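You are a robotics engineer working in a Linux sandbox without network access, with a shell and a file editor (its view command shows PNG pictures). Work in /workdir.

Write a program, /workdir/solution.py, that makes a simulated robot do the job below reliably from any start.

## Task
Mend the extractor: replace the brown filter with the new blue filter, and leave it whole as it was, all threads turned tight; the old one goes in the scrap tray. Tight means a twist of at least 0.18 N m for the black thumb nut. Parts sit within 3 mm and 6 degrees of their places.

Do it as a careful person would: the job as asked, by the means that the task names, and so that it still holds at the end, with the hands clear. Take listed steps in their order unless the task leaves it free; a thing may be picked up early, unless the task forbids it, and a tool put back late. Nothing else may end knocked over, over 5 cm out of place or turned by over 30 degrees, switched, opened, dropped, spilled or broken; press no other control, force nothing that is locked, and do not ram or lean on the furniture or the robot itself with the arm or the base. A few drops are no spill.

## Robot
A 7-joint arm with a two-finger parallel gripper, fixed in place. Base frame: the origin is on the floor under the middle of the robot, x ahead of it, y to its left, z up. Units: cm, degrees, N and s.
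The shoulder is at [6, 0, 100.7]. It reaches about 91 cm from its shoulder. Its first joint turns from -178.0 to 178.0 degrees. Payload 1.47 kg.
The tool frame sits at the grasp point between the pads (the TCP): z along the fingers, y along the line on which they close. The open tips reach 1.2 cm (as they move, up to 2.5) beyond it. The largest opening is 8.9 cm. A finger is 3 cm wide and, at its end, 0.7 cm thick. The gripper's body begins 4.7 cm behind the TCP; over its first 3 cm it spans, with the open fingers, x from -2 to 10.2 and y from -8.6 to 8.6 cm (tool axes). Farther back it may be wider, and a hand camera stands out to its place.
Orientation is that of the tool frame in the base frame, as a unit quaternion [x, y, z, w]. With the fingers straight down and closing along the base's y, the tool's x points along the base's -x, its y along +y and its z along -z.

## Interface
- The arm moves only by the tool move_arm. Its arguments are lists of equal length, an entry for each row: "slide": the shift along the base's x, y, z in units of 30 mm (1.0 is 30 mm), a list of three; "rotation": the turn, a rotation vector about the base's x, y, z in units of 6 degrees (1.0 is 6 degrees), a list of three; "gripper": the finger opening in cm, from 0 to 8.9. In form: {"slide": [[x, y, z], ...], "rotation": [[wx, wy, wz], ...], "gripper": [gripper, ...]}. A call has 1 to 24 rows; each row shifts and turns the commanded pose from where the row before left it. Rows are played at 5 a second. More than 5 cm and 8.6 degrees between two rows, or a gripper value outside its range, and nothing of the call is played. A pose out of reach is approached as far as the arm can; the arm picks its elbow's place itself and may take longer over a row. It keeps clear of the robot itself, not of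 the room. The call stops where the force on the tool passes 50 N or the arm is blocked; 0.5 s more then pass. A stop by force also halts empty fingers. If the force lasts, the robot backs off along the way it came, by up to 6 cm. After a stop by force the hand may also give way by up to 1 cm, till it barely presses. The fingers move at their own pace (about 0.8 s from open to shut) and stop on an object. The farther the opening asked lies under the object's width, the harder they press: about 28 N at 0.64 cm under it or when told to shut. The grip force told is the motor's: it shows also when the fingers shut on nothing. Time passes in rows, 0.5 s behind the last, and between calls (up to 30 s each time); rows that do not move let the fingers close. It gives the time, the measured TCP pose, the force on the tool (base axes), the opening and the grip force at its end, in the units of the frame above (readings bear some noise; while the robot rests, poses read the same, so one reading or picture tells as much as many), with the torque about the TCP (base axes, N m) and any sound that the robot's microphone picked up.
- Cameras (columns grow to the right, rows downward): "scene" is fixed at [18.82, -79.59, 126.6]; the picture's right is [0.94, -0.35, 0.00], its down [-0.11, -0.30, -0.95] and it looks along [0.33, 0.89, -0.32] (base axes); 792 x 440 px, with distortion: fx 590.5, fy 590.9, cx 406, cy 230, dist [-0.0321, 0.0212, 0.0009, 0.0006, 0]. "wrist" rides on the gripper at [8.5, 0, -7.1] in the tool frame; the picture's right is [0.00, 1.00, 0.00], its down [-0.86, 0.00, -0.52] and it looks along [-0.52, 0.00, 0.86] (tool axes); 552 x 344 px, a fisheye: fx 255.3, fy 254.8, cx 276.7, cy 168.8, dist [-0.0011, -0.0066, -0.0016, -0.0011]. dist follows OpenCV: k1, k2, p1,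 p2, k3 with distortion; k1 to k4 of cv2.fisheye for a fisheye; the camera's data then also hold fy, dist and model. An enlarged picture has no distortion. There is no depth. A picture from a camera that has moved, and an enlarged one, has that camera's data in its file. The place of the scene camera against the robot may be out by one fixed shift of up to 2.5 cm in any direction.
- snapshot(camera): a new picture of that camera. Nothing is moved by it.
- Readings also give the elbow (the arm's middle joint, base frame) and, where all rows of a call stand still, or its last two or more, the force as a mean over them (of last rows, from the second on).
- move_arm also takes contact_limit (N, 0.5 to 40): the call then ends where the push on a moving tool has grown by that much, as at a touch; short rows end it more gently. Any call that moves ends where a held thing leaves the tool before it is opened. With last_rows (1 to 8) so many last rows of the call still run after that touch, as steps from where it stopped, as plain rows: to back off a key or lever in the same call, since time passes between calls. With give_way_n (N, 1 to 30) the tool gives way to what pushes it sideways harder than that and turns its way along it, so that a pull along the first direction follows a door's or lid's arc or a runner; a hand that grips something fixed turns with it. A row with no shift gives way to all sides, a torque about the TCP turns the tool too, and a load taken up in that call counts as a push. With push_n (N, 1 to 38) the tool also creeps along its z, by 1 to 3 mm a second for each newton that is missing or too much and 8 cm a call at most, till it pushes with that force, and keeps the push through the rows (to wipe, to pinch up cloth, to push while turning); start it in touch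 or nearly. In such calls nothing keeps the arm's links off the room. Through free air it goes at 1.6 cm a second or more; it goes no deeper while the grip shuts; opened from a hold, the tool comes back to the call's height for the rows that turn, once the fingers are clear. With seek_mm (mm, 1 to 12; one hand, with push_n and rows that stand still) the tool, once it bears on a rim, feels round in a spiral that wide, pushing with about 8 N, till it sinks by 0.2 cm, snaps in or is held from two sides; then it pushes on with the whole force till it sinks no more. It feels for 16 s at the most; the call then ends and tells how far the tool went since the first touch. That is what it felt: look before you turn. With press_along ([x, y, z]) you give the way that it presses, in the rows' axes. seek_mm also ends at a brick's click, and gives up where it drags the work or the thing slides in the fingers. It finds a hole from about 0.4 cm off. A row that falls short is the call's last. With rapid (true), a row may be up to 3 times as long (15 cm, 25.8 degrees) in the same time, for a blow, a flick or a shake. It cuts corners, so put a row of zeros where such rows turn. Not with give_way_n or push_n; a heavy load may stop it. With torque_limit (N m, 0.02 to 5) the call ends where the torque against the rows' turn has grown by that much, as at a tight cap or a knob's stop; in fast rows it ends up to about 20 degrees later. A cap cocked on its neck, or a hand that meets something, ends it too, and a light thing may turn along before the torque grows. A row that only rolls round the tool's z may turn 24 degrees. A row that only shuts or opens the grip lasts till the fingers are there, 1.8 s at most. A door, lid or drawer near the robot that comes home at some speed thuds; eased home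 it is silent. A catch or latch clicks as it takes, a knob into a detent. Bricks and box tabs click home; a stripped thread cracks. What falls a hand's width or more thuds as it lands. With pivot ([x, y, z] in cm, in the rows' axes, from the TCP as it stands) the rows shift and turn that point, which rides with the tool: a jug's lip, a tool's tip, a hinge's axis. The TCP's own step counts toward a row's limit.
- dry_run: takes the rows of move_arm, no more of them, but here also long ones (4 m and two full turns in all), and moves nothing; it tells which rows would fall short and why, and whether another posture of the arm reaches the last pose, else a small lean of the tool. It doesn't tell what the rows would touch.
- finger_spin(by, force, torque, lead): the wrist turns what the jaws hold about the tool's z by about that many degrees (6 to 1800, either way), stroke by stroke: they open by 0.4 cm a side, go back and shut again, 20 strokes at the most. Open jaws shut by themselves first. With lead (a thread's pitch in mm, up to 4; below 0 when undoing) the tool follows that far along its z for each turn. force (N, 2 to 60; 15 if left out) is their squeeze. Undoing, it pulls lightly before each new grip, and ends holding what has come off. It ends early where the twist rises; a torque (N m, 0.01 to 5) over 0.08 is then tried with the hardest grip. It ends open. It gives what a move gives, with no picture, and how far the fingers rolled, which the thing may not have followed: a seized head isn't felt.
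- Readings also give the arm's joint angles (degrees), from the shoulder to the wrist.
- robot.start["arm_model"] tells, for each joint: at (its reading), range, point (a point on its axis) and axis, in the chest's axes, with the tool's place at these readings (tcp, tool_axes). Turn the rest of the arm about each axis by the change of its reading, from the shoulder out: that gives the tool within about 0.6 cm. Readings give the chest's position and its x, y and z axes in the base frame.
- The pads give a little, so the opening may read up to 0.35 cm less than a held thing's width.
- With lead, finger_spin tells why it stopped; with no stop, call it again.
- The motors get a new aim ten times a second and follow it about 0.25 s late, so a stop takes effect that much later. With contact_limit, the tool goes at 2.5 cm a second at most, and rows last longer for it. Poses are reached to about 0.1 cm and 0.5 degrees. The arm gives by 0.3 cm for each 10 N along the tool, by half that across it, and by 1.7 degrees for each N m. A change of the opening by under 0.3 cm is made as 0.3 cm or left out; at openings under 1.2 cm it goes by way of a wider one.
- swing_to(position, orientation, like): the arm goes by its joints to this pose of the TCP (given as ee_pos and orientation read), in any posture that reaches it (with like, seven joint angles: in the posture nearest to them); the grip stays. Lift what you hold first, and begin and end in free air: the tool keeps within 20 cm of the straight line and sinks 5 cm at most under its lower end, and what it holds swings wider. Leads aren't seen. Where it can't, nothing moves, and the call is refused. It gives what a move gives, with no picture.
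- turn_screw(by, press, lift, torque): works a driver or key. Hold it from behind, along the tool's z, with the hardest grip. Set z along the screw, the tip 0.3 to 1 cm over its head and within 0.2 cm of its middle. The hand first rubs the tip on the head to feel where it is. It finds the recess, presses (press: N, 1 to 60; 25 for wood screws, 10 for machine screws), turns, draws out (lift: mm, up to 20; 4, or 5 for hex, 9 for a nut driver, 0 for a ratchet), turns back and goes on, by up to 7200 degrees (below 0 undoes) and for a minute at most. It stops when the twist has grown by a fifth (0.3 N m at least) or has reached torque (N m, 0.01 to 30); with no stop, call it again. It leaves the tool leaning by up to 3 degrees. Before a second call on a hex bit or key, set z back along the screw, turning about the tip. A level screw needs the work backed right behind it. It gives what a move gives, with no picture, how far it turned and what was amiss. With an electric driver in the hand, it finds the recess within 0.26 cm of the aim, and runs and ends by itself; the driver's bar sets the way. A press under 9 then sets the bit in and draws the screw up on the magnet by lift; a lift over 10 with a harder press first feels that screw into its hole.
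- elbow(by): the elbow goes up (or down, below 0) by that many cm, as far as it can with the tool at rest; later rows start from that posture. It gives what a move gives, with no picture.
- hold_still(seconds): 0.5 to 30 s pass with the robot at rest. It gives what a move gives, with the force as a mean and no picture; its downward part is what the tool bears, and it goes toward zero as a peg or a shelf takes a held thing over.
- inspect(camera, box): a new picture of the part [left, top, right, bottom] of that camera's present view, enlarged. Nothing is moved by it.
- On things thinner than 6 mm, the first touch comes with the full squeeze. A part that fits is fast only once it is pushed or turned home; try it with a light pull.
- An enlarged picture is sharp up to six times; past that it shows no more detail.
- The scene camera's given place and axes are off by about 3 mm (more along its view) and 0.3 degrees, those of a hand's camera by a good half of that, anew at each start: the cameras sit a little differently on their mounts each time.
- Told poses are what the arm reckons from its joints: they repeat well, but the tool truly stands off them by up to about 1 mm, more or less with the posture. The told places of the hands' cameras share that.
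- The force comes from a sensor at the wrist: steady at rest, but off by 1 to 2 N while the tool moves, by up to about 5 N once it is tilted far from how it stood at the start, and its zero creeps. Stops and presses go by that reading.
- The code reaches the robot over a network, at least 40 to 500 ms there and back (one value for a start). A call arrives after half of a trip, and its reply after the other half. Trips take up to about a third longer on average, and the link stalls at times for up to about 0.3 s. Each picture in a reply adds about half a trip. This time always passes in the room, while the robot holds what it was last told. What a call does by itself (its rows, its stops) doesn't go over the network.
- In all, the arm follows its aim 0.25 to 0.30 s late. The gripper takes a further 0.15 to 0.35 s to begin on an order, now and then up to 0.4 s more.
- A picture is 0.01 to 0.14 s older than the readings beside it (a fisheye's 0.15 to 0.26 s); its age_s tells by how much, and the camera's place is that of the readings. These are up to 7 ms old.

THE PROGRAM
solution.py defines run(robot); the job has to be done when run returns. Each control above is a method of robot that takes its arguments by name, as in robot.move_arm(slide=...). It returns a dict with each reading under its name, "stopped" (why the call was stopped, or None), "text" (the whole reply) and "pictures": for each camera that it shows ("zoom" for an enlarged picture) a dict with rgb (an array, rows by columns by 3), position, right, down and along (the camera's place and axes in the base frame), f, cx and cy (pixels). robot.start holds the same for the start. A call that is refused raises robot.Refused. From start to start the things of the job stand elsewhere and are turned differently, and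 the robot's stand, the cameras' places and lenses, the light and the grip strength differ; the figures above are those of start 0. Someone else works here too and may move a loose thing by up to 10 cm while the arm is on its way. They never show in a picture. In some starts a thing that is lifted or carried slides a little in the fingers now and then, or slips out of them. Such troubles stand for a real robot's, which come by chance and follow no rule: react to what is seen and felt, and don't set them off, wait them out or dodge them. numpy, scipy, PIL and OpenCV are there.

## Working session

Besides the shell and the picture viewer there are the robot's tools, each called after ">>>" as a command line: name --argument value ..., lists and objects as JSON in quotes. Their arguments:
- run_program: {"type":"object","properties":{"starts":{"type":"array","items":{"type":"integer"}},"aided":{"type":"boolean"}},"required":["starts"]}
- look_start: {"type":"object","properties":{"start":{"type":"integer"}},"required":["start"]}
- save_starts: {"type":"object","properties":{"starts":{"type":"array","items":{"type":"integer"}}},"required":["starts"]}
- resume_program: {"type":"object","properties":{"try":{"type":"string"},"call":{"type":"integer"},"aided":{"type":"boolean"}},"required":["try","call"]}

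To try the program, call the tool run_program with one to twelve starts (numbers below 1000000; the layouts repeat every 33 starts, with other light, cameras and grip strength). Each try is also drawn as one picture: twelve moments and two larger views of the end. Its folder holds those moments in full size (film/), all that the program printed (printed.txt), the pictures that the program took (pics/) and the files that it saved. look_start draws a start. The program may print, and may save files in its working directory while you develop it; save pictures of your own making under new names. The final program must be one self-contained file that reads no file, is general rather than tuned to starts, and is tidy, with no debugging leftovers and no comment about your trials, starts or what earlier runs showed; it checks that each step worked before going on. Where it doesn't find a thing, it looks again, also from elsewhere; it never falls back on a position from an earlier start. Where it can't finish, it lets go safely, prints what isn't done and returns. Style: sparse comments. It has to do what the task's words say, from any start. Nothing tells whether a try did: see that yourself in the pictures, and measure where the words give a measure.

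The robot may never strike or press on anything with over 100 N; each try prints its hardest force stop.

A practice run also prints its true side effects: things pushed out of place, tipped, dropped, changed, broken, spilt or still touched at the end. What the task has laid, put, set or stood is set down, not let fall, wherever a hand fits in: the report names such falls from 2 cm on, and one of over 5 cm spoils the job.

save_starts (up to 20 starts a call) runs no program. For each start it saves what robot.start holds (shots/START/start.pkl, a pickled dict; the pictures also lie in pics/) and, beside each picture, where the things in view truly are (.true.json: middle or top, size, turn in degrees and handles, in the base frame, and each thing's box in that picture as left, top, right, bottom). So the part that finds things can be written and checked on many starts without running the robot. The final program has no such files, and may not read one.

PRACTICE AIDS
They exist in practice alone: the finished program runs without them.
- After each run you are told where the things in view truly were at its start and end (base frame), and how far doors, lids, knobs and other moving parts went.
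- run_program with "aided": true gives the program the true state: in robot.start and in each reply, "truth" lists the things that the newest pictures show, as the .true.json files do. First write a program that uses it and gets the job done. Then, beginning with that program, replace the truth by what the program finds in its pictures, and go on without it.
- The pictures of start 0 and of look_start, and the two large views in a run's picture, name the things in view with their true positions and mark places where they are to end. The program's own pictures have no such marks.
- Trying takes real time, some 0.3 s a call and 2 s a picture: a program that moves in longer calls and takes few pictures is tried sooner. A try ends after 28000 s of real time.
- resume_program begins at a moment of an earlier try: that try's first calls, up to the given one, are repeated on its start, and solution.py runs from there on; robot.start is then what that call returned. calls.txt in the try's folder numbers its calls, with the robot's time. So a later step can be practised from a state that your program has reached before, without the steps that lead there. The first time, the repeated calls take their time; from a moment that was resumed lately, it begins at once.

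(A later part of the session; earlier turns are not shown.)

View /workdir/v/scene_0.png

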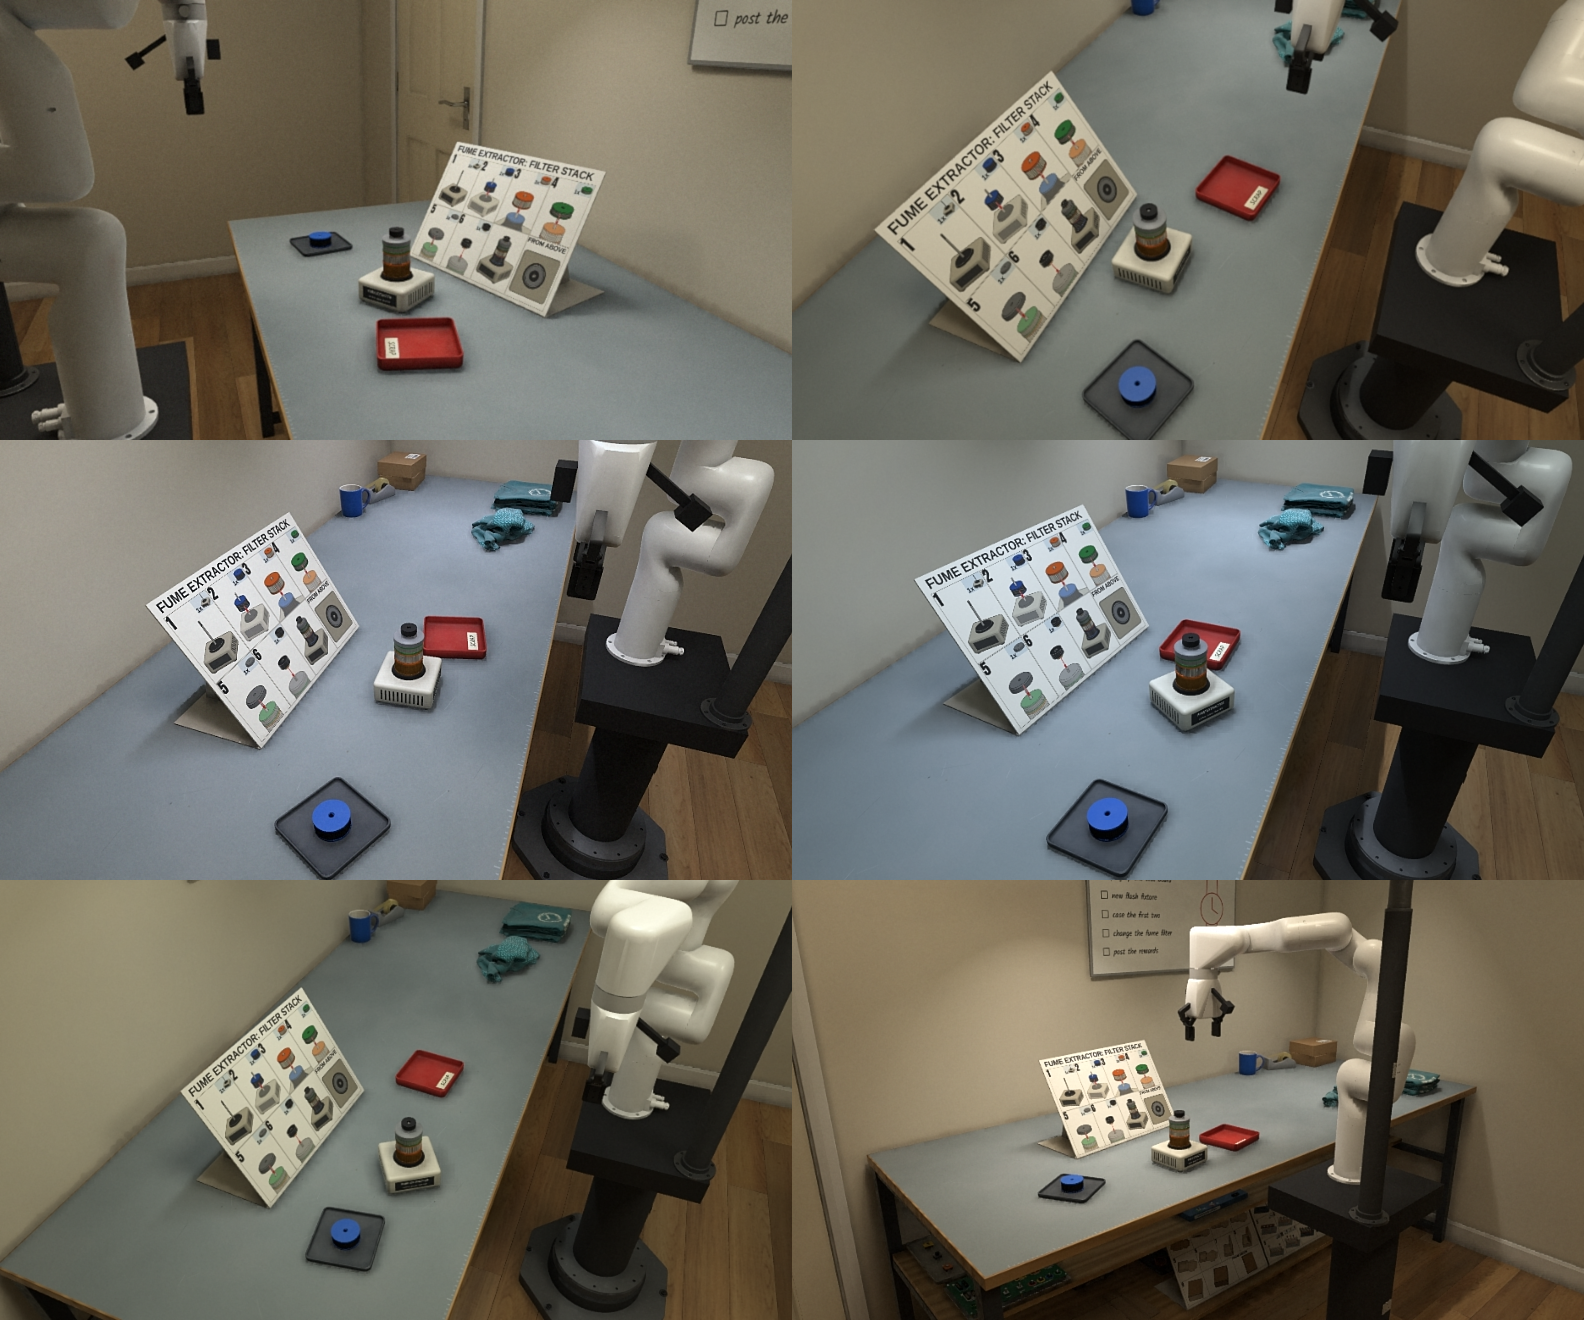

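View /workdir/v/wrist_0.png

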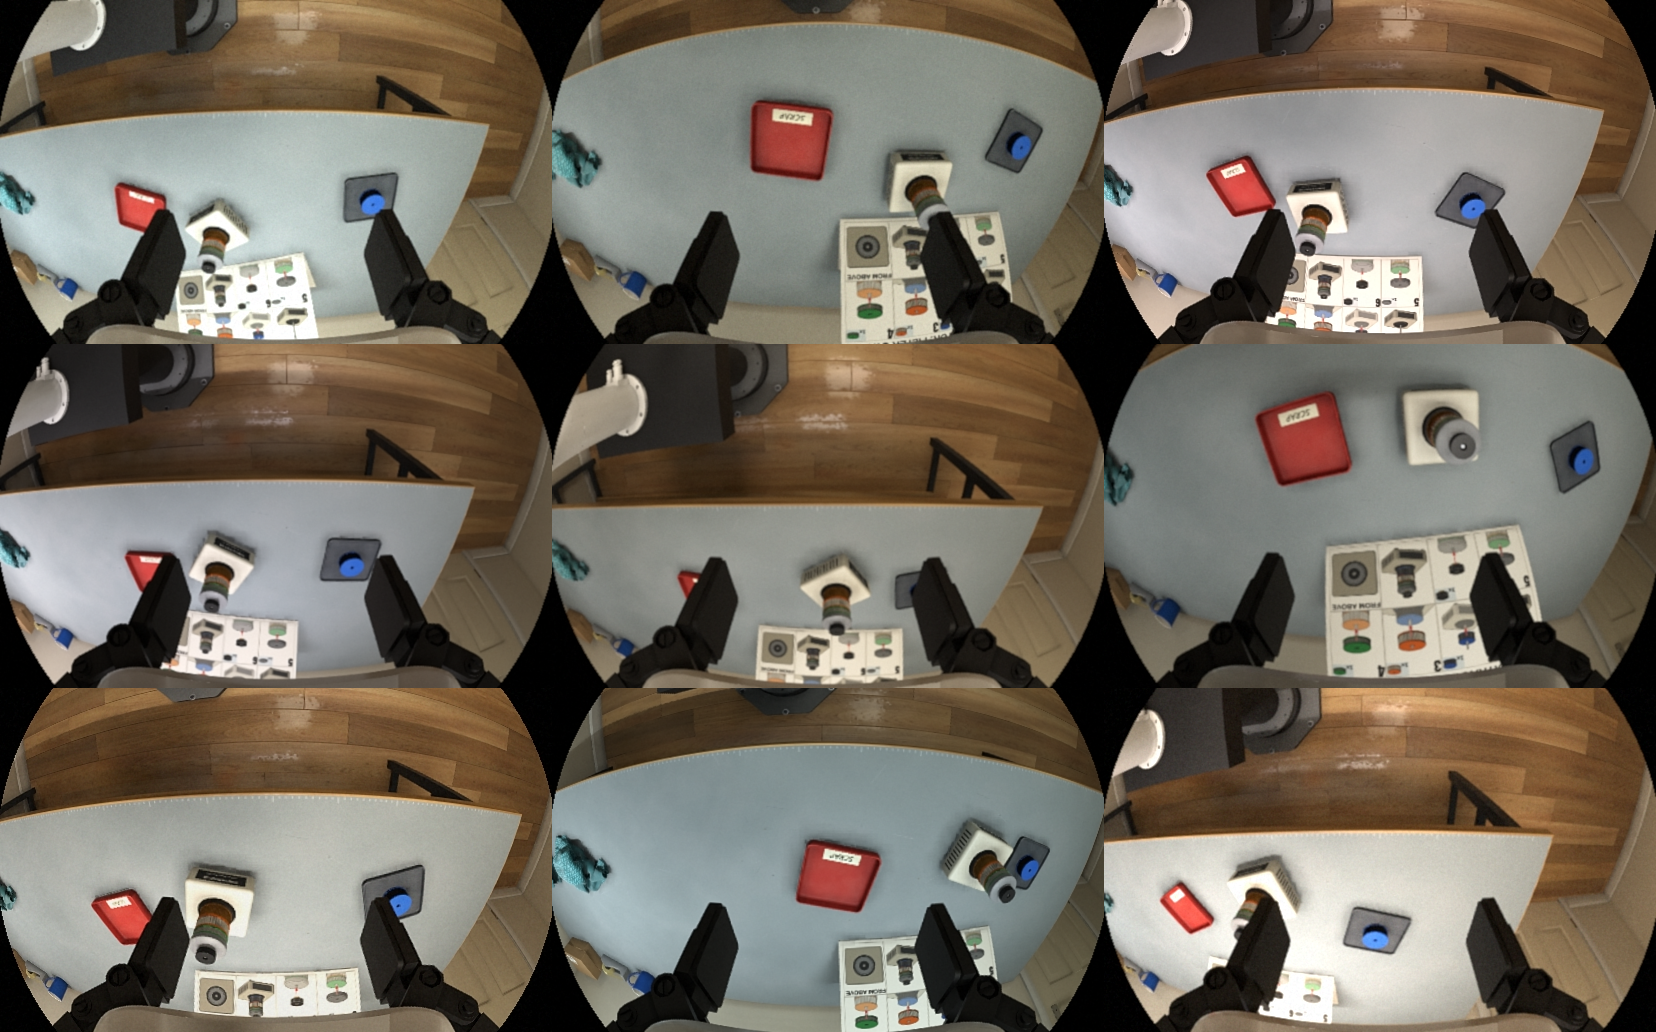

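```bash
cd /workdir; python3 -c "
import json,pickle
for i in range(33):
    s=pickle.load(open(f'shots/{i}/start.pkl','rb'))
    T={}
    for c in ('scene','wrist'):
        for t in json.load(open(f'shots/{i}/pics/000_{c}.true.json'))['things']:
            T.setdefault(t['name'],t)
    g=lambda n:(T[n].get('centre',T[n].get('top')),T[n]['yaw']) if n in T else None
    print(i,s['ee_pos'],s['joint angles'][6],g('white fume extractor'),g('blue filter'),g('scrap tray'),g('extractor leaflet'),[n for n in T if n not in ('white fume extractor','blue filter','scrap tray','extractor leaflet','pleated paper filter','green felt filter','grey filter cover','black thumb nut','brown filter','spares tray')], {tuple(T[n]['size']) for n in T if 'filter' in n or 'nut' in n}=={(5.6,5.6,2.6),(5.6,5.6,2.4),(5.6,5.6,1.6),(5.8,5.8,1.1),(3.,3.,1.6)})
"
```

```text
0 [22.49, 39.72, 113.1] -112.7 ([57.5, 25.5, 81.3], -56.0) ([49.8, 61.9, 75.7], -83.0) ([53.8, 4.7, 74.4], -107.0) None [] True
1 [38.86, 4.79, 109.94] -139.4 ([57.9, 22.4, 81.3], -89.0) ([49.1, 46.2, 75.7], -106.0) ([49.8, -2.3, 74.4], -99.0) None [] True
2 [22.43, 43.92, 111.49] -110.5 ([49.7, 30.2, 81.3], -84.0) ([49.6, 64.5, 75.7], -114.0) ([45.6, 10.7, 74.4], -74.0) None [] True
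3 [18.43, 50.13, 111.23] -103.9 ([48.6, 37.7, 81.3], -122.0) ([49.3, 67.4, 75.7], -94.0) None None [] True
4 [14.72, 39.68, 108.15] -102.5 ([48.1, 41.4, 81.3], -146.0) ([52.9, 62.6, 75.7], -81.0) ([55.3, 7.8, 74.4], -95.0) None [] True
5 [44.19, 18.93, 109.0] -144.8 ([43.4, 28.3, 81.3], -84.0) ([47.2, 60.3, 75.7], -58.0) ([46.1, 5.9, 74.4], -79.0) ([76.0, 29.4, 87.3], -83.0) [] True
6 [41.91, 33.09, 103.05] -137.3 ([63.3, 22.9, 81.3], -102.0) ([64.4, 56.7, 75.7], -74.0) ([70.8, -0.5, 74.4], -74.0) None [] True
7 [33.76, 17.22, 108.6] -139.5 ([48.7, 47.5, 81.3], -110.0) ([51.8, 64.7, 75.7], -103.0) ([54.2, 18.9, 74.4], -103.0) None [] True
8 [18.85, 47.53, 106.54] -105.1 ([41.4, 24.2, 81.3], -75.0) ([53.9, 46.6, 75.7], -107.0) ([50.2, -4.8, 74.4], -64.0) None [] True
9 [42.74, 2.4, 109.72] -144.9 ([42.9, 29.7, 81.3], -121.0) ([53.4, 55.8, 75.7], -111.0) ([50.2, 0.9, 74.4], -61.0) None [] True
10 [34.95, 40.38, 110.35] -125.6 ([50.5, 26.3, 81.3], -32.0) ([49.5, 55.9, 75.7], -118.0) ([54.0, 7.5, 74.4], -79.0) None [] True
11 [37.84, -10.69, 112.23] 127.1 ([66.1, 30.8, 81.3], -131.0) ([62.3, 56.3, 75.7], -87.0) ([64.1, 7.2, 74.4], -98.0) None [] True
12 [20.9, 31.76, 108.15] -116.1 ([53.3, 19.3, 81.3], -84.0) ([49.5, 45.5, 75.7], -60.0) ([49.5, 2.5, 74.4], -104.0) None [] True
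13 [44.31, -13.32, 103.4] 155.3 ([49.3, 25.4, 81.3], -72.0) ([53.3, 57.5, 75.7], -79.0) ([52.0, 1.3, 74.4], -116.0) None [] True
14 [22.82, 35.61, 111.11] -115.4 ([61.8, 37.0, 81.3], -84.0) ([52.3, 72.5, 75.7], -61.0) ([51.3, 18.3, 74.4], -102.0) None [] True
15 [42.33, 28.15, 106.49] -142.3 ([51.6, 19.7, 81.3], -68.0) ([51.0, 54.3, 75.7], -115.0) ([53.3, -1.2, 74.4], -99.0) None [] True
16 [51.85, -4.98, 103.26] -155.5 ([54.9, 27.7, 81.3], -148.0) ([53.9, 57.1, 75.7], -70.0) ([51.7, 6.0, 74.4], -102.0) None [] True
17 [46.77, 9.56, 109.59] -144.6 ([58.4, 39.8, 81.3], -50.0) ([55.8, 66.0, 75.7], -104.0) ([57.4, 14.0, 74.4], -126.0) None [] True
18 [40.47, 32.88, 113.81] -136.3 ([47.3, 30.9, 81.3], -111.0) ([49.9, 60.4, 75.7], -116.0) ([52.6, 11.1, 74.4], -79.0) None [] True
19 [39.1, -2.33, 112.42] -150.1 ([61.3, 31.5, 81.3], -116.0) ([53.8, 56.9, 75.7], -107.0) ([54.8, 5.6, 74.4], -96.0) None [] True
20 [35.02, 14.11, 104.64] -137.6 ([57.2, 21.0, 81.3], -156.0) ([52.5, 51.9, 75.7], -110.0) ([51.6, 3.7, 74.4], -87.0) None [] True
21 [42.67, 32.15, 106.7] -138.7 ([61.3, 28.8, 81.3], -71.0) ([59.0, 52.5, 75.7], -125.0) ([60.6, 3.4, 74.4], -110.0) None [] True
22 [39.14, 0.76, 109.63] -137.9 ([65.0, 29.2, 81.3], -66.0) ([57.9, 56.7, 75.7], -99.0) ([53.5, 3.4, 74.4], -70.0) None [] True
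23 [53.15, -4.88, 104.3] 141.3 ([57.7, 35.6, 81.3], -157.0) ([63.5, 56.5, 75.7], -96.0) ([58.0, 9.6, 74.4], -97.0) None [] True
24 [38.08, 31.48, 112.25] -135.6 ([59.6, 29.6, 81.3], -120.0) ([53.9, 60.3, 75.7], -82.0) ([59.5, 10.3, 74.4], -105.0) None [] True
25 [35.55, 29.67, 113.85] -134.9 ([52.6, 23.2, 81.3], -132.0) ([60.0, 53.7, 75.7], -99.0) ([62.8, 1.6, 74.4], -80.0) None [] True
26 [37.46, 37.88, 104.68] -129.7 ([41.2, 25.3, 81.3], -83.0) ([49.3, 57.6, 75.7], -59.0) ([50.4, 7.2, 74.4], -87.0) None [] True
27 [52.67, -2.31, 103.24] -155.1 ([63.0, 36.9, 81.3], -89.0) ([59.7, 62.5, 75.7], -74.0) ([54.8, 9.6, 74.4], -62.0) None [] True
28 [38.92, 14.12, 110.09] -139.4 ([49.4, 28.5, 81.3], -144.0) ([54.0, 62.2, 75.7], -94.0) ([53.8, 4.3, 74.4], -101.0) None [] True
29 [20.38, 33.51, 109.31] -113.4 ([70.6, 26.2, 81.3], -126.0) ([63.6, 62.6, 75.7], -96.0) ([63.2, 7.8, 74.4], -92.0) None [] True
30 [18.41, 39.96, 105.4] -107.4 ([42.7, 47.1, 81.3], -61.0) ([49.8, 65.0, 75.7], -111.0) ([48.0, 13.4, 74.4], -103.0) None [] True
31 [39.01, -3.65, 110.84] -150.9 ([58.2, 45.5, 81.3], -97.0) ([63.4, 63.1, 75.7], -59.0) ([59.1, 13.2, 74.4], -88.0) None [] True
32 [45.43, 8.63, 103.7] -157.8 ([48.1, 22.6, 81.3], -44.0) ([48.8, 51.2, 75.7], -61.0) ([50.9, 0.2, 74.4], -74.0) ([83.0, 14.2, 87.3], -89.0) [] True
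```

```bash
mkdir -p /workdir/dev; cd /workdir; cat > dev/lib0.py <<'EOF'
import numpy as np, cv2, pickle, time, os
from scipy.spatial.transform import Rotation as Rot

DOWN = Rot.from_quat([0, 1, 0, 0])
def pose(yaw=0, tilt=0):
    return Rot.from_euler('z', yaw, degrees=True) * Rot.from_euler('y', -tilt, degrees=True) * DOWN

class Arm:
    def __init__(s, robot):
        s.r = robot; s.take(robot.start); s.grip = min(8.9, s.last['width']); s.truth = {}
        s.take(robot.start)
    def take(s, o):
        s.last = o
        if 'ee_pos' in o:
            s.p = np.array(o['ee_pos'], float); s.R = Rot.from_quat(o['orientation'])
        if hasattr(s, 'truth'):
            tr = o.get('truth') or []
            if isinstance(tr, dict): tr = tr.get('things', [])
            for t in tr:
                s.truth[t['name']] = t
        return o
    def go(s, p=None, R=None, grip=None, step=4.0, turn=8.0, **kw):
        p = s.p if p is None else np.array(p, float); R = s.R if R is None else R
        if grip is not None: s.grip = grip
        d = p - s.p; w = np.degrees((R * s.R.inv()).as_rotvec())
        n = max(1, int(np.ceil(max(np.linalg.norm(d) / step, np.linalg.norm(w) / turn))))
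        left = n
        while left:
            k = min(24, left); left -= k
            o = s.take(s.r.move_arm(slide=[(d / n / 3).tolist()] * k, rotation=[(w / n / 6).tolist()] * k, gripper=[s.grip] * k, **kw))
            if o['stopped']: break
        return o
    def log(s, tag=''):
        o = s.last
        print(tag, 't', o.get('time_s'), 'p', o.get('ee_pos'), 'q', o.get('orientation'), 'F', o.get('contact_force'), 'T', o.get('wrist_torque'), 'w', o.get('width'), 'ff', o.get('finger_force'), 'stop', o.get('stopped'))

def project(c, P):
    d = np.atleast_2d(P) - c['position']
    x, y, z = d @ c['right'], d @ c['down'], d @ c['along']
    k = c.get('dist'); m = c.get('model')
    if m == 'fisheye':
        r = np.hypot(x, y) + 1e-12; t = np.arctan2(r, z)
        td = t * (1 + k[0] * t**2 + k[1] * t**4 + k[2] * t**6 + k[3] * t**8)
        u, v = x / r * td, y / r * td
    else:
        u, v = x / z, y / z
        if k is not None:
            r2 = u * u + v * v; g = 1 + k[0] * r2 + k[1] * r2**2 + k[4] * r2**3
            u, v = u * g + 2 * k[2] * u * v + k[3] * (r2 + 2 * u * u), v * g + k[2] * (r2 + 2 * v * v) + 2 * k[3] * u * v
    return np.stack([c['f'] * u + c['cx'], c.get('fy', c['f']) * v + c['cy']], -1)

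def zoom(a, cam, P, rad, name=None):
    c = a.last['pictures'][cam] if cam in a.last.get('pictures', {}) else a.r.snapshot(camera=cam)['pictures'][cam]
    u, v = project(c, P)[0]; h = c['f'] * rad / np.linalg.norm(np.array(P) - c['position'])
    H, W = c['rgb'].shape[:2]
    box = [int(max(0, u - h)), int(max(0, v - h)), int(min(W, u + h)), int(min(H, v + h))]
    o = a.r.inspect(camera=cam, box=box)
    z = o['pictures']['zoom']
    print('zoom', name, box, z['rgb'].shape, {k: (np.round(v, 4).tolist() if k not in('model',) else v) for k, v in z.items() if k != 'rgb'})
    return z
EOF
cat > dev/e1.py <<'EOF'

def run(robot):
    print(os.getcwd(), dir(robot))
    a = Arm(robot)
    print(robot.start.keys()); print(robot.start['truth'])
    E = np.array(a.truth['white fume extractor']['centre']); B = np.array(a.truth['blue filter']['centre'])
    t=time.time()
    o = a.go([E[0] - 10, E[1], 100], pose()); a.log('a'); print(time.time()-t, o['text'], o.keys(), o['pictures'].keys())
    zoom(a, 'wrist', [E[0], E[1], 84], 8, 'stack')
    o = a.go([E[0] - 12, E[1], 90], pose(0, 25)); a.log('a')
    zoom(a, 'wrist', [E[0], E[1], 84], 8, 'stack')
    o = a.go([E[0] - 12, E[1], 100], pose(0, 25)); a.log('a')
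    zoom(a, 'wrist', [E[0]+30, E[1], 86], 26, 'leaflet')
    a.go([E[0], E[1], 94], pose()); a.log('a')
    z=zoom(a, 'wrist', [E[0], E[1], 88], 4, 'stack')
    a.go([B[0], B[1], 94], pose()); a.log('a')
    a.go([B[0], B[1], 81], pose()); a.log('a')
    zoom(a, 'wrist', B, 5, 'blue')
    # finger reach against the table
    P = [B[0], B[1] - 16]
    a.go([B[0], B[1], 90])
    a.go([*P, 90])
    for g in (8.9, 7.5, 6.5, 5.6, 4.0, 3.0, 0):
        a.go([*P, 78], grip=g)
        a.take(robot.hold_still(seconds=1))
        a.go([*P, 74], step=0.2, contact_limit=3); a.log('touch %s' % g)
    print(a.last['text'])
    a.go([*P, 90])
EOF
cat dev/lib0.py dev/e1.py > solution.py
```

```text
(no output)
```

>>> run_program --starts '[0]' --aided true

```text
start 0: the program ran to its end; ended at 61 s after 40 calls; force stops 0; side effects: none; picture: runs/003_start0/film.png
truly, at the start (base frame, cm): white fume extractor middle [57.5, 25.5, 81.3], turned -56.0 degrees; blue filter middle [49.8, 61.9, 75.7], turned -83.0 degrees; pleated paper filter middle [57.5, 25.5, 83.4], turned -56.0 degrees; green felt filter middle [57.5, 25.5, 85.4], turned -56.0 degrees; grey filter cover middle [57.5, 25.5, 86.7], turned -56.0 degrees; black thumb nut middle [57.5, 25.5, 88.1], turned -56.0 degrees; brown filter middle [57.5, 25.5, 80.9], turned -56.0 degrees; scrap tray top [53.8, 4.7, 74.4], turned -107.0 degrees
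truly, at the end (base frame, cm): white fume extractor middle [57.5, 25.5, 81.3], turned -56.0 degrees; blue filter middle [49.8, 61.9, 75.7], turned -83.0 degrees; pleated paper filter middle [57.5, 25.5, 83.4], turned -56.0 degrees; green felt filter middle [57.5, 25.5, 85.4], turned -56.0 degrees; grey filter cover middle [57.5, 25.5, 86.7], turned -56.0 degrees; black thumb nut middle [57.5, 25.5, 88.1], turned -56.0 degrees; brown filter middle [57.5, 25.5, 80.9], turned -56.0 degrees; scrap tray top [53.8, 4.7, 74.4], turned -107.0 degrees; spares tray middle [49.8, 61.9, 74.6], turned -83.0 degrees; extractor leaflet middle [83.7, 29.6, 87.3], turned -73.0 degrees; scrap tray middle [53.8, 4.7, 75.2], turned -107.0 degrees
246}
touch 8.9 t 24.5 p [49.81, 45.88, 75.23] q [-0.001, 1.0, 0.0, 0.001] F [-0.1, 0.1, 0.5] T [-0.02, -0.03, 0.01] w 8.88 ff 0.1 stop stopped in row 16: the force on the tool changed by as much as was asked; the commanded pose now lies on the row's line, as far along as the tool got
touch 7.5 t 30.8 p [49.82, 45.89, 75.76] q [0.0, 1.0, 0.0, 0.001] F [-0.1, -0.2, 0.7] T [0.01, 0.02, -0.01] w 7.52 ff 0.6 stop stopped in row 14: the force on the tool changed by as much as was asked; the commanded pose now lies on the row's line, as far along as the tool got
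touch 6.5 t 36.8 p [49.78, 45.94, 76.02] q [-0.001, 1.0, 0.0, 0.001] F [-0.3, -0.1, 0.7] T [-0.02, -0.01, 0.0] w 6.53 ff 0.0 stop stopped in row 13: the force on the tool changed by as much as was asked; the commanded pose now lies on the row's line, as far along as the tool got
touch 5.6 t 42.6 p [49.84, 45.85, 76.2] q [0.0, 1.0, 0.0, 0.0] F [-0.1, 0.3, 0.4] T [-0.03, -0.02, 0.0] w 5.61 ff 0.9 stop stopped in row 11: the force on the tool changed by as much as was asked; the commanded pose now lies on the row's line, as far along as the tool got
touch 4.0 t 48.0 p [49.77, 45.92, 76.43] q [0.0, 1.0, -0.001, 0.0] F [0.2, -0.1, 0.2] T [0.01, 0.01, 0.0] w 3.99 ff 0.1 stop stopped in row 10: the force on the tool changed by as much as was asked; the commanded pose now lies on the row's line, as far along as the tool got
touch 3.0 t 53.5 p [49.86, 45.9, 76.5] q [0.0, 1.0, 0.0, 0.0] F [0.4, -0.1, 0.4] T [0.05, 0.01, 0.0] w 3.0 ff 0.0 stop stopped in row 10: the force on the tool changed by as much as was asked; the commanded pose now lies on the row's line, as far along as the tool got
touch 0 t 59.1 p [49.73, 45.89, 76.44] q [0.0, 1.0, -0.001, 0.0] F [0.1, -0.3, 0.5] T [0.03, 0.02, 0.0] w 0.0 ff 22.1 stop stopped in row 10: the force on the tool changed by as much as was asked; the commanded pose now lies on the row's line, as far along as the tool got
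time_s: 59.1
ee_pos: [49.73, 45.89, 76.44]
orientation: [0.0, 1.0, -0.001, 0.0]
contact_force: [0.1, -0.3, 0.5]
wrist_torque: [0.03, 0.02, 0.0]
width: 0.0
finger_force: 22.1
joint angles: [47.0, 45.8, -0.8, 84.4, 0.7, 49.8, -134.0]
elbow: [22.9, 18.0, 117.4]
joints allow a turn about the tool's z of: [340.0, -60.0]
chest position: [-0.02, -0.0, 100.7]
chest axes: [[1.0, 0.0, 0.0], [0.0, 1.0, 0.0], [0.0, 0.0, 1.0]]
stopped in row 10: the force on the tool changed by as much as was asked; the commanded pose now lies on the row's line, as far along as the tool got
```

```bash
cd /workdir/runs/003_start0; ls . pics; head -c 6000 printed.txt; cat calls.txt | cut -c1-150 | head -20
```

```text
.:
calls.txt
film
film.png
pics
printed.txt
solution.py

pics:
000_scene.json
000_scene.png
000_wrist.json
000_wrist.png
002_wrist.json
002_wrist.png
003_zoom.json
003_zoom.png
005_wrist.json
005_wrist.png
006_zoom.json
006_zoom.png
009_wrist.json
009_wrist.png
010_zoom.json
010_zoom.png
012_wrist.json
012_wrist.png
013_zoom.json
013_zoom.png
017_wrist.json
017_wrist.png
018_zoom.json
018_zoom.png
/workdir/runs/003_start0 ['Refused', '__class__', '__delattr__', '__dict__', '__dir__', '__doc__', '__eq__', '__firstlineno__', '__format__', '__ge__', '__getattr__', '__getattribute__', '__getstate__', '__gt__', '__hash__', '__init__', '__init_subclass__', '__le__', '__lt__', '__module__', '__ne__', '__new__', '__reduce__', '__reduce_ex__', '__repr__', '__setattr__', '__sizeof__', '__static_attributes__', '__str__', '__subclasshook__', '__weakref__', '_answer', '_n', 'start']
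dict_keys(['stopped', 'text', 'time_s', 'ee_pos', 'orientation', 'contact_force', 'wrist_torque', 'width', 'finger_force', 'joint angles', 'elbow', 'chest position', 'chest axes', 'truth', 'pictures', 'arm_model'])
[{'name': 'white fume extractor', 'centre': [57.5, 25.5, 81.3], 'size': [11.6, 11.6, 14.6], 'yaw': -56.0, 'tilt': 0, 'foot_top_z': [74.0, 88.5]}, {'name': 'blue filter', 'centre': [49.8, 61.9, 75.7], 'size': [5.6, 5.6, 2.6], 'yaw': -83.0, 'tilt': 0, 'foot_top_z': [74.4, 77.0]}, {'name': 'pleated paper filter', 'centre': [57.5, 25.5, 83.4], 'size': [5.6, 5.6, 2.4], 'yaw': -56.0, 'tilt': 0, 'foot_top_z': [82.2, 84.6]}, {'name': 'green felt filter', 'centre': [57.5, 25.5, 85.4], 'size': [5.6, 5.6, 1.6], 'yaw': -56.0, 'tilt': 0, 'foot_top_z': [84.6, 86.2]}, {'name': 'grey filter cover', 'centre': [57.5, 25.5, 86.7], 'size': [5.8, 5.8, 1.1], 'yaw': -56.0, 'tilt': 0, 'foot_top_z': [86.2, 87.3]}, {'name': 'black thumb nut', 'centre': [57.5, 25.5, 88.1], 'size': [3.0, 3.0, 1.6], 'yaw': -56.0, 'tilt': 0, 'foot_top_z': [87.3, 88.9]}, {'name': 'brown filter', 'centre': [57.5, 25.5, 80.9], 'size': [5.6, 5.6, 2.6], 'yaw': -56.0, 'tilt': 0, 'foot_top_z': [79.6, 82.2]}, {'name': 'scrap tray', 'top': [53.8, 4.7, 74.4], 'size': [13.4, 13.4], 'yaw': -107.0}]
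a t 3.0 p [47.52, 25.54, 99.97] q [-0.001, 1.0, 0.0, 0.0] F [0.0, 0.1, 0.1] T [-0.02, -0.01, 0.0] w 8.88 ff 0.1 stop None
1.8631529808044434 time_s: 3.0
ee_pos: [47.52, 25.54, 99.97]
orientation: [-0.001, 1.0, 0.0, 0.0]
contact_force: [0.0, 0.1, 0.1]
wrist_torque: [-0.02, -0.01, 0.0]
width: 8.88
finger_force: 0.1
joint angles: [48.9, 2.3, -17.6, 108.9, 0.7, 68.9, -149.1]
elbow: [11.3, 3.61, 129.8]
joints allow a turn about the tool's z of: [320.0, -20.0]
chest position: [-0.02, -0.0, 100.7]
chest axes: [[1.0, 0.0, 0.0], [0.0, 1.0, 0.0], [0.0, 0.0, 1.0]] dict_keys(['stopped', 'text', 'time_s', 'ee_pos', 'orientation', 'contact_force', 'wrist_torque', 'width', 'finger_force', 'joint angles', 'elbow', "joints allow a turn about the tool's z of", 'chest position', 'chest axes', 'truth', 'pictures']) dict_keys([])
zoom stack [206, 133, 345, 271] (552, 552, 3) {'position': [39.0, 25.57, 107.05], 'right': [-0.0019, 1.0, -0.0008], 'down': [0.8553, 0.002, 0.518], 'along': [0.518, 0.0003, -0.8553], 'f': 932.0, 'cx': 280.9, 'cy': 140.1, 'age_s': 0.224}
a t 4.7 p [45.39, 25.5, 90.03] q [0.002, 0.976, 0.0, 0.217] F [-0.7, 0.3, -0.8] T [-0.04, -0.14, -0.01] w 8.88 ff 0.1 stop None
zoom stack [192, 141, 359, 308] (552, 552, 3) {'position': [34.68, 25.62, 92.8], 'right': [0.0039, 1.0, 0.0009], 'down': [0.5535, -0.003, 0.8329], 'along': [0.8328, -0.0027, -0.5535], 'f': 725.0, 'cx': 280.1, 'cy': 86.3, 'age_s': 0.227}
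a t 6.9 p [45.61, 25.42, 100.0] q [0.001, 0.977, 0.001, 0.215] F [-0.1, 0.5, -0.3] T [-0.06, -0.04, -0.03] w 8.88 ff 0.0 stop None
zoom leaflet [156, 121, 397, 344] (552, 552, 3) {'position': [34.89, 25.51, 102.86], 'right': [0.0015, 1.0, 0.0003], 'down': [0.5598, -0.0011, 0.8287], 'along': [0.8287, -0.0011, -0.5598], 'f': 438.7, 'cx': 276.4, 'cy': 119.9, 'age_s': 0.234}
a t 9.3 p [57.43, 25.52, 94.07] q [-0.001, 1.0, 0.0, 0.002] F [0.1, 0.3, 0.0] T [-0.04, 0.02, 0.0] w 8.88 ff 0.1 stop None
zoom stack [209, 112, 340, 242] (552, 552, 3) {'position': [48.88, 25.59, 101.1], 'right': [-0.0015, 1.0, -0.0006], 'down': [0.8541, 0.0016, 0.5201], 'along': [0.5201, 0.0002, -0.8541], 'f': 1020.8, 'cx': 285.6, 'cy': 239.8, 'age_s': 0.241}
a t 12.7 p [51.77, 52.93, 93.93] q [0.0, 1.0, 0.0, 0.001] F [-0.1, 0.3, -0.1] T [-0.03, -0.01, 0.0] w 8.88 ff 0.1 stop None
a t 13.7 p [51.35, 53.83, 92.22] q [0.0, 1.0, -0.001, 0.001] F [0.1, 0.0, -0.4] T [0.0, 0.01, 0.0] w 8.88 ff 0.1 stop None
zoom blue [308, 55, 407, 154] (552, 552, 3) {'position': [42.83, 53.94, 99.35], 'right': [-0.0011, 1.0, -0.0018], 'down': [0.8547, 0.0019, 0.5192], 'along': [0.5192, -0.001, -0.8547], 'f': 1137.9, 'cx': -140.4, 'cy': 611.7, 'age_s': 0.246}
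touch 8.9 t 24.5 p [49.81, 45.88, 75.23] q [-0.001, 1.0, 0.0, 0.001] F [-0.1, 0.1, 0.5] T [-0.02, -0.03, 0.01] w 8.88 ff 0.1 stop stopped in row 16: the force on the tool changed by as much as was asked; the commanded pose now lies on the row's line, as far along as the tool got
touch 7.5 t 30.8 p [49.82, 45.89, 75.76] q [0.0, 1.0, 0.0, 0.001] F [-0.1, -0.2, 0.7] T [0.01, 0.02, -0.01] w 7.52 ff 0.6 stop stopped in row 14: the force on the tool changed by as much as was asked; the commanded pose now lies on the row's line, as far along as the tool got
touch 6.5 t 36.8 p [49.78, 45.94, 76.02] q [-0.001, 1.0, 0.0, 0.001] F [-0.3, -0.1, 0.7] T [-0.02, -0.01, 0.0] w 6.53 ff 0.0 stop stopped in row 13: the force on the tool changed by as much as was asked; the commanded pose now lies on the row's line, as far along as the tool got
touch 5.6 t 42.6 p [49.84, 45.85, 76.2] q [0.0, 1.0, 0.0, 0.0] F [-0.1, 0.3, 0.4] T [-0.03, -0.02, 0.0] w 5.61 ff 0.9 stop stopped in row 11: the force on the tool changed by as much as was asked; the commanded pose now lies on the row's line, as far along as the tool got
touch 4.0 t 48.0 p [49.77, 45.92, 76.43] q [0.0, 1.0, -0.001, 0.0] F [0.2, -0.1, 0.2] T [0.01, 0.01, 0.0] w 3.99 ff 0.1 stop stopped in row 10: the force on the tool changed by as much as was asked; the commanded pose now lies on the row's line, as far along as the tool got
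touch 3.0 t 53.5 p [49.86, 45.9, 76.5] q [0.0, 1.0, 0.0, 0.0] F [0.4, -0.1, 0.4] T [0.05, 0.01, 0.0] w 3.0 ff 0.0 stop stopped in row 10: the force on the tool changed by as much as was asked; the commanded pose n1 3.0 s move_arm
2 3.1 s snapshot
3 3.2 s inspect
4 4.7 s move_arm
5 4.7 s snapshot
6 4.8 s inspect
7 6.9 s move_arm
8 7.0 s snapshot
9 7.1 s inspect
10 9.3 s move_arm
11 9.4 s snapshot
12 9.5 s inspect
13 12.7 s move_arm
14 13.7 s move_arm
15 13.7 s snapshot
16 13.8 s inspect
17 14.8 s move_arm
18 17.0 s move_arm
19 19.1 s move_arm
20 20.6 s hold_still
```

```bash
cd /workdir; cat > dev/mont.py <<'EOF'
import sys
from PIL import Image
out, n = sys.argv[1], int(sys.argv[2]); fs = sys.argv[3:]
import os
S=float(os.environ.get('S',1))
ims = [Image.open(f).convert('RGB') for f in fs]
ims = [i.resize((int(i.width*S),int(i.height*S)),Image.LANCZOS) if S!=1 else i for i in ims]
w = max(i.width for i in ims); h = max(i.height for i in ims)
im = Image.new('RGB', (w * n, h * ((len(ims) + n - 1) // n)))
for j, i in enumerate(ims): im.paste(i, ((j % n) * w, (j // n) * h))
im.save(out)
EOF
python3 dev/mont.py v/a.png 3 runs/003_start0/pics/*zoom.png runs/003_start0/pics/012_wrist.png
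```

```text
(no output)
```

View /workdir/v/a.png

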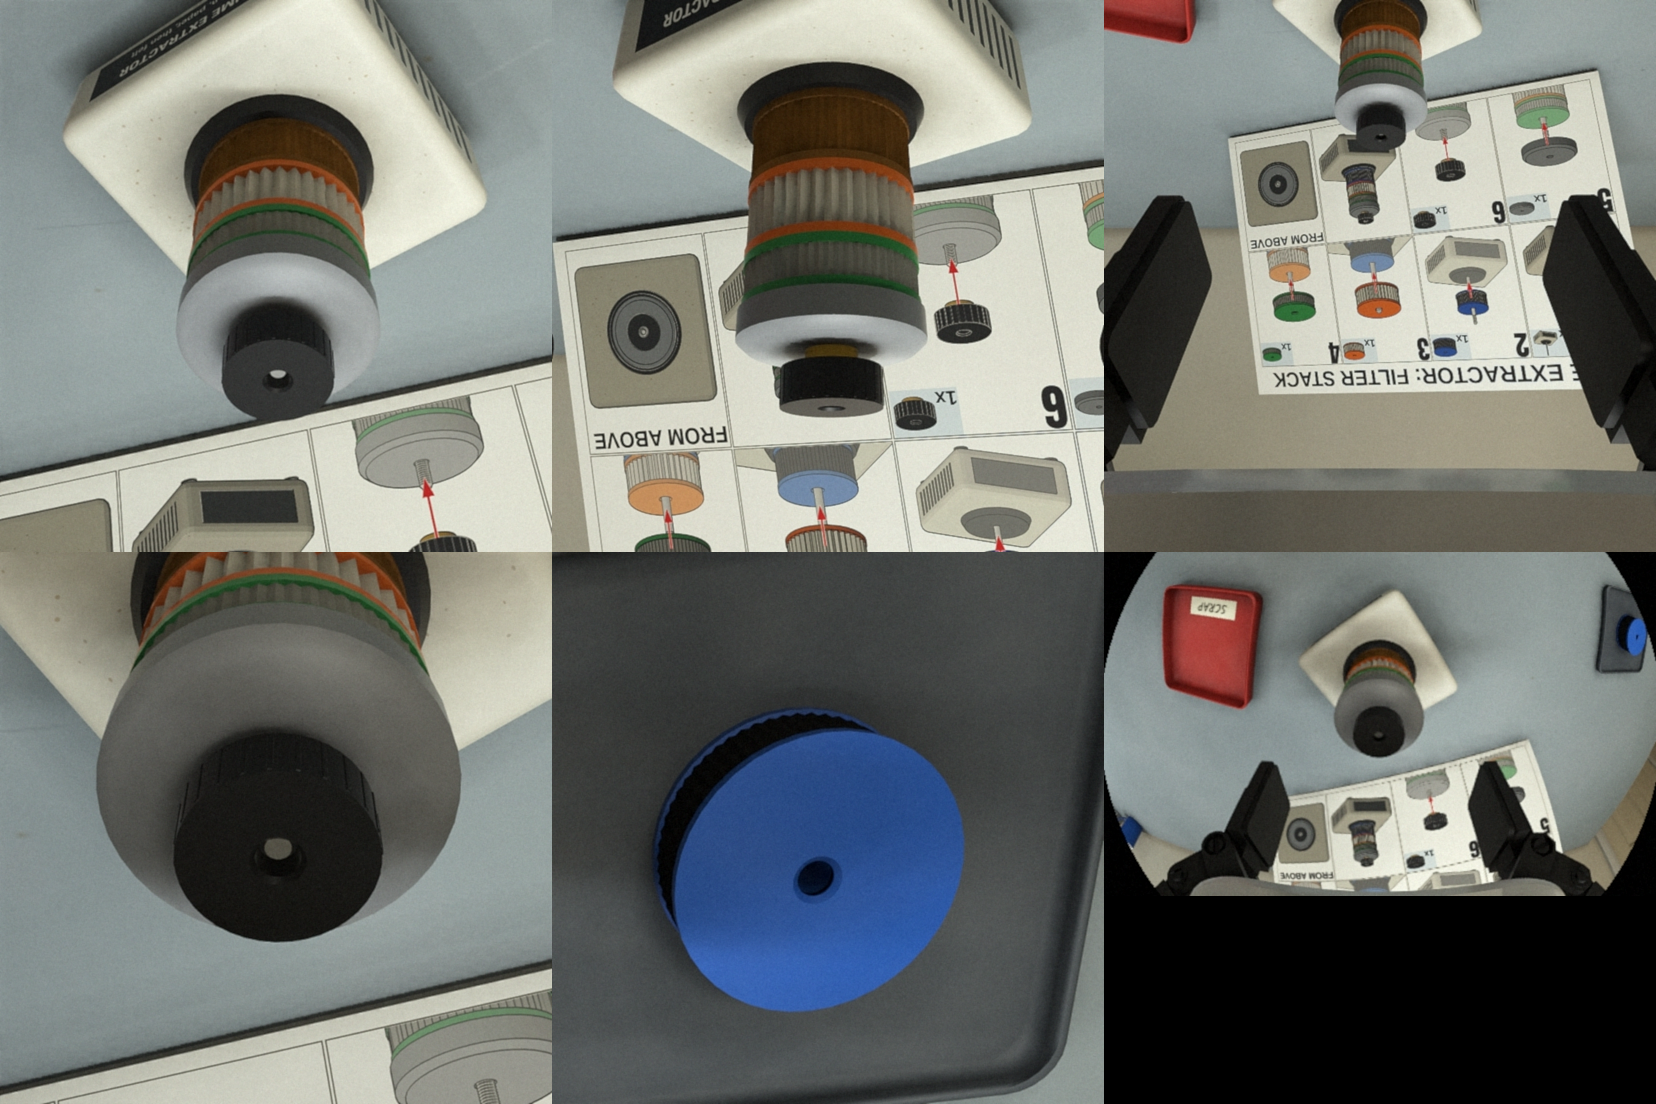

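```bash
cd /workdir; cat >> dev/lib0.py <<'EOF'

def hand(az, tilt=0):
    return Rot.from_euler('z', az, degrees=True) * Rot.from_euler('y', -tilt, degrees=True) * Rot.from_euler('x', 180, degrees=True)
def azim(p): return np.degrees(np.arctan2(p[1], p[0] - 6))
def tr(a, n): return np.array(a.truth[n]['centre'])
def tlog(a, *ns):
    for n in ns:
        t = a.truth.get(n); print('    ', n, t['centre'], t['yaw'], t['tilt'])
def snap(a, cam='wrist'):
    return a.take(a.r.snapshot(camera=cam))['pictures'][cam]
def last_line(o): return o['text'].split('chest axes')[-1].split('\n',1)[-1]
EOF
cat > dev/e2.py <<'EOF'

def run(robot):
    a = Arm(robot)
    E = tr(a,'white fume extractor'); B = tr(a,'blue filter')
    az = azim(E); R = hand(az)
    o = a.take(robot.swing_to(position=[E[0]-4, E[1]-2, 104], orientation=R.as_quat().tolist(), like=[az, 0, 0, 100, 0, 90, 0])); a.log('swing'); print(o['text'])
    zoom(a, 'wrist', [E[0], E[1], 84], 8, 'stack')
    for k in range(4):
        a.go([E[0], E[1], 93], R); a.log('rep')
    for k in range(3):
        a.take(robot.move_arm(slide=[[0,0,0]], rotation=[[0,0,0]], gripper=[8.9])); a.log('zero')
    for k in range(6):
        a.take(robot.move_arm(slide=[[0.01*(1 if k<3 else -1),0,0]], rotation=[[0,0,0]], gripper=[8.9])); a.log('0.3mm')
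    a.go([E[0], E[1], 93], R, grip=4.0); a.log('pre')
    a.go([E[0], E[1], 90.25], R, step=1); a.log('at')
    a.go([E[0], E[1], 90.25], R, step=1); a.log('at')
    zoom(a, 'wrist', [E[0], E[1], 88.5], 4, 'nut')
    a.go(grip=0); a.log('shut')
    zoom(a, 'wrist', [E[0], E[1], 88.5], 4, 'nut')
    for k in range(4):
        o = a.take(robot.finger_spin(by=-1800, force=25, lead=-1.0)); a.log('spin'); print(last_line(o), [k for k in o])
        snap(a); tlog(a, 'black thumb nut', 'white fume extractor', 'grey filter cover')
        if o['finger_force'] > 5: break
    zoom(a, 'wrist', a.p - [0,0,2], 4, 'nut')
    a.go(a.p + [0,0,4]); a.log('up')
    zoom(a, 'wrist', a.p - [0,0,3], 6, 'nut')
    zoom(a, 'scene', a.p - [0,0,3], 12, 'nut')
EOF
cat dev/lib0.py dev/e2.py > solution.py
```

```text
(no output)
```

>>> run_program --starts '[0]' --aided true

```text
start 0: the program ran to its end; ended at 201 s after 36 calls; force stops 0; side effects: ex nut is still touched; picture: runs/004_start0/film.png
truly, at the start (base frame, cm): white fume extractor middle [57.5, 25.5, 81.3], turned -56.0 degrees; blue filter middle [49.8, 61.9, 75.7], turned -83.0 degrees; pleated paper filter middle [57.5, 25.5, 83.4], turned -56.0 degrees; green felt filter middle [57.5, 25.5, 85.4], turned -56.0 degrees; grey filter cover middle [57.5, 25.5, 86.7], turned -56.0 degrees; black thumb nut middle [57.5, 25.5, 88.1], turned -56.0 degrees; brown filter middle [57.5, 25.5, 80.9], turned -56.0 degrees; scrap tray top [53.8, 4.7, 74.4], turned -107.0 degrees
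truly, at the end (base frame, cm): white fume extractor middle [57.5, 25.5, 81.3], turned -56.0 degrees; blue filter middle [49.8, 61.9, 75.7], turned -83.0 degrees; pleated paper filter middle [57.5, 25.5, 83.4], turned -56.0 degrees; green felt filter middle [57.5, 25.5, 85.4], turned -56.0 degrees; grey filter cover middle [57.5, 25.5, 86.7], turned -56.0 degrees; black thumb nut middle [57.5, 25.5, 93.2], turned -47.0 degrees; brown filter middle [57.5, 25.5, 80.9], turned -56.0 degrees; scrap tray top [53.8, 4.7, 74.4], turned -107.0 degrees; extractor leaflet middle [83.7, 29.6, 87.3], turned -73.0 degrees; scrap tray middle [53.8, 4.7, 75.2], turned -107.0 degrees; spares tray middle [49.8, 61.9, 74.6], turned -83.0 degrees
3, 0.1] T [-0.03, -0.01, 0.0] w 4.46 ff 0.1 stop None
fingers rolled: -910.0
strokes: 6 ['stopped', 'text', 'time_s', 'ee_pos', 'orientation', 'contact_force', 'mean force', 'wrist_torque', 'width', 'finger_force', 'joint angles', 'elbow', 'chest position', 'chest axes', 'fingers rolled', 'strokes', 'truth', 'pictures']
     black thumb nut [57.5, 25.5, 88.3] 131.0 0
     white fume extractor [57.5, 25.5, 81.3] -56.0 0
     grey filter cover [57.5, 25.5, 86.7] -56.0 0
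spin t 153.2 p [57.5, 25.52, 90.83] q [-0.282, 0.96, 0.003, 0.003] F [0.1, 0.0, -0.2] T [0.0, 0.01, 0.0] w 4.46 ff 0.0 stop None
fingers rolled: -720.0
strokes: 5 ['stopped', 'text', 'time_s', 'ee_pos', 'orientation', 'contact_force', 'mean force', 'wrist_torque', 'width', 'finger_force', 'joint angles', 'elbow', 'chest position', 'chest axes', 'fingers rolled', 'strokes', 'truth', 'pictures']
     black thumb nut [57.5, 25.5, 88.5] 132.0 0
     white fume extractor [57.5, 25.5, 81.3] -56.0 0
     grey filter cover [57.5, 25.5, 86.7] -56.0 0
spin t 199.8 p [57.5, 25.48, 91.45] q [-0.28, 0.96, 0.003, 0.001] F [0.0, -0.2, -0.6] T [0.03, -0.01, 0.0] w 2.9 ff 28.0 stop it has come off its thread and is still held
fingers rolled: -540.0
strokes: 4
stopped: it has come off its thread and is still held ['stopped', 'text', 'time_s', 'ee_pos', 'orientation', 'contact_force', 'wrist_torque', 'width', 'finger_force', 'joint angles', 'elbow', 'chest position', 'chest axes', 'fingers rolled', 'strokes', 'truth', 'pictures']
     black thumb nut [57.5, 25.5, 89.1] -47.0 0
     white fume extractor [57.5, 25.5, 81.3] -56.0 0
     grey filter cover [57.5, 25.5, 86.7] -56.0 0
zoom nut [192, 140, 357, 304] (552, 552, 3) {'position': [50.28, 20.92, 98.52], 'right': [-0.5376, 0.8432, 0.0045], 'down': [0.7219, 0.4574, 0.5192], 'along': [0.4358, 0.2824, -0.8546], 'f': 739.5, 'cx': 283.9, 'cy': 92.5, 'age_s': 0.225}
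up t 200.8 p [57.51, 25.48, 95.57] q [-0.28, 0.96, 0.003, 0.001] F [0.1, -0.2, -0.3] T [0.04, 0.0, -0.01] w 2.9 ff 27.7 stop None
zoom nut [159, 90, 391, 323] (552, 552, 3) {'position': [50.33, 20.99, 102.6], 'right': [-0.5382, 0.8428, 0.0039], 'down': [0.7208, 0.4579, 0.5204], 'along': [0.4368, 0.2829, -0.854], 'f': 484.3, 'cx': 280.7, 'cy': 175.3, 'age_s': 0.232}
zoom nut [341, 149, 462, 270] (441, 792, 3) {'position': [18.82, -79.59, 126.6], 'right': [0.9362, -0.3515, 0.0], 'down': [-0.1134, -0.3021, -0.9465], 'along': [0.3326, 0.8861, -0.3227], 'f': 2150.1, 'cx': 412.4, 'cy': 295.1, 'age_s': 0.051}
```

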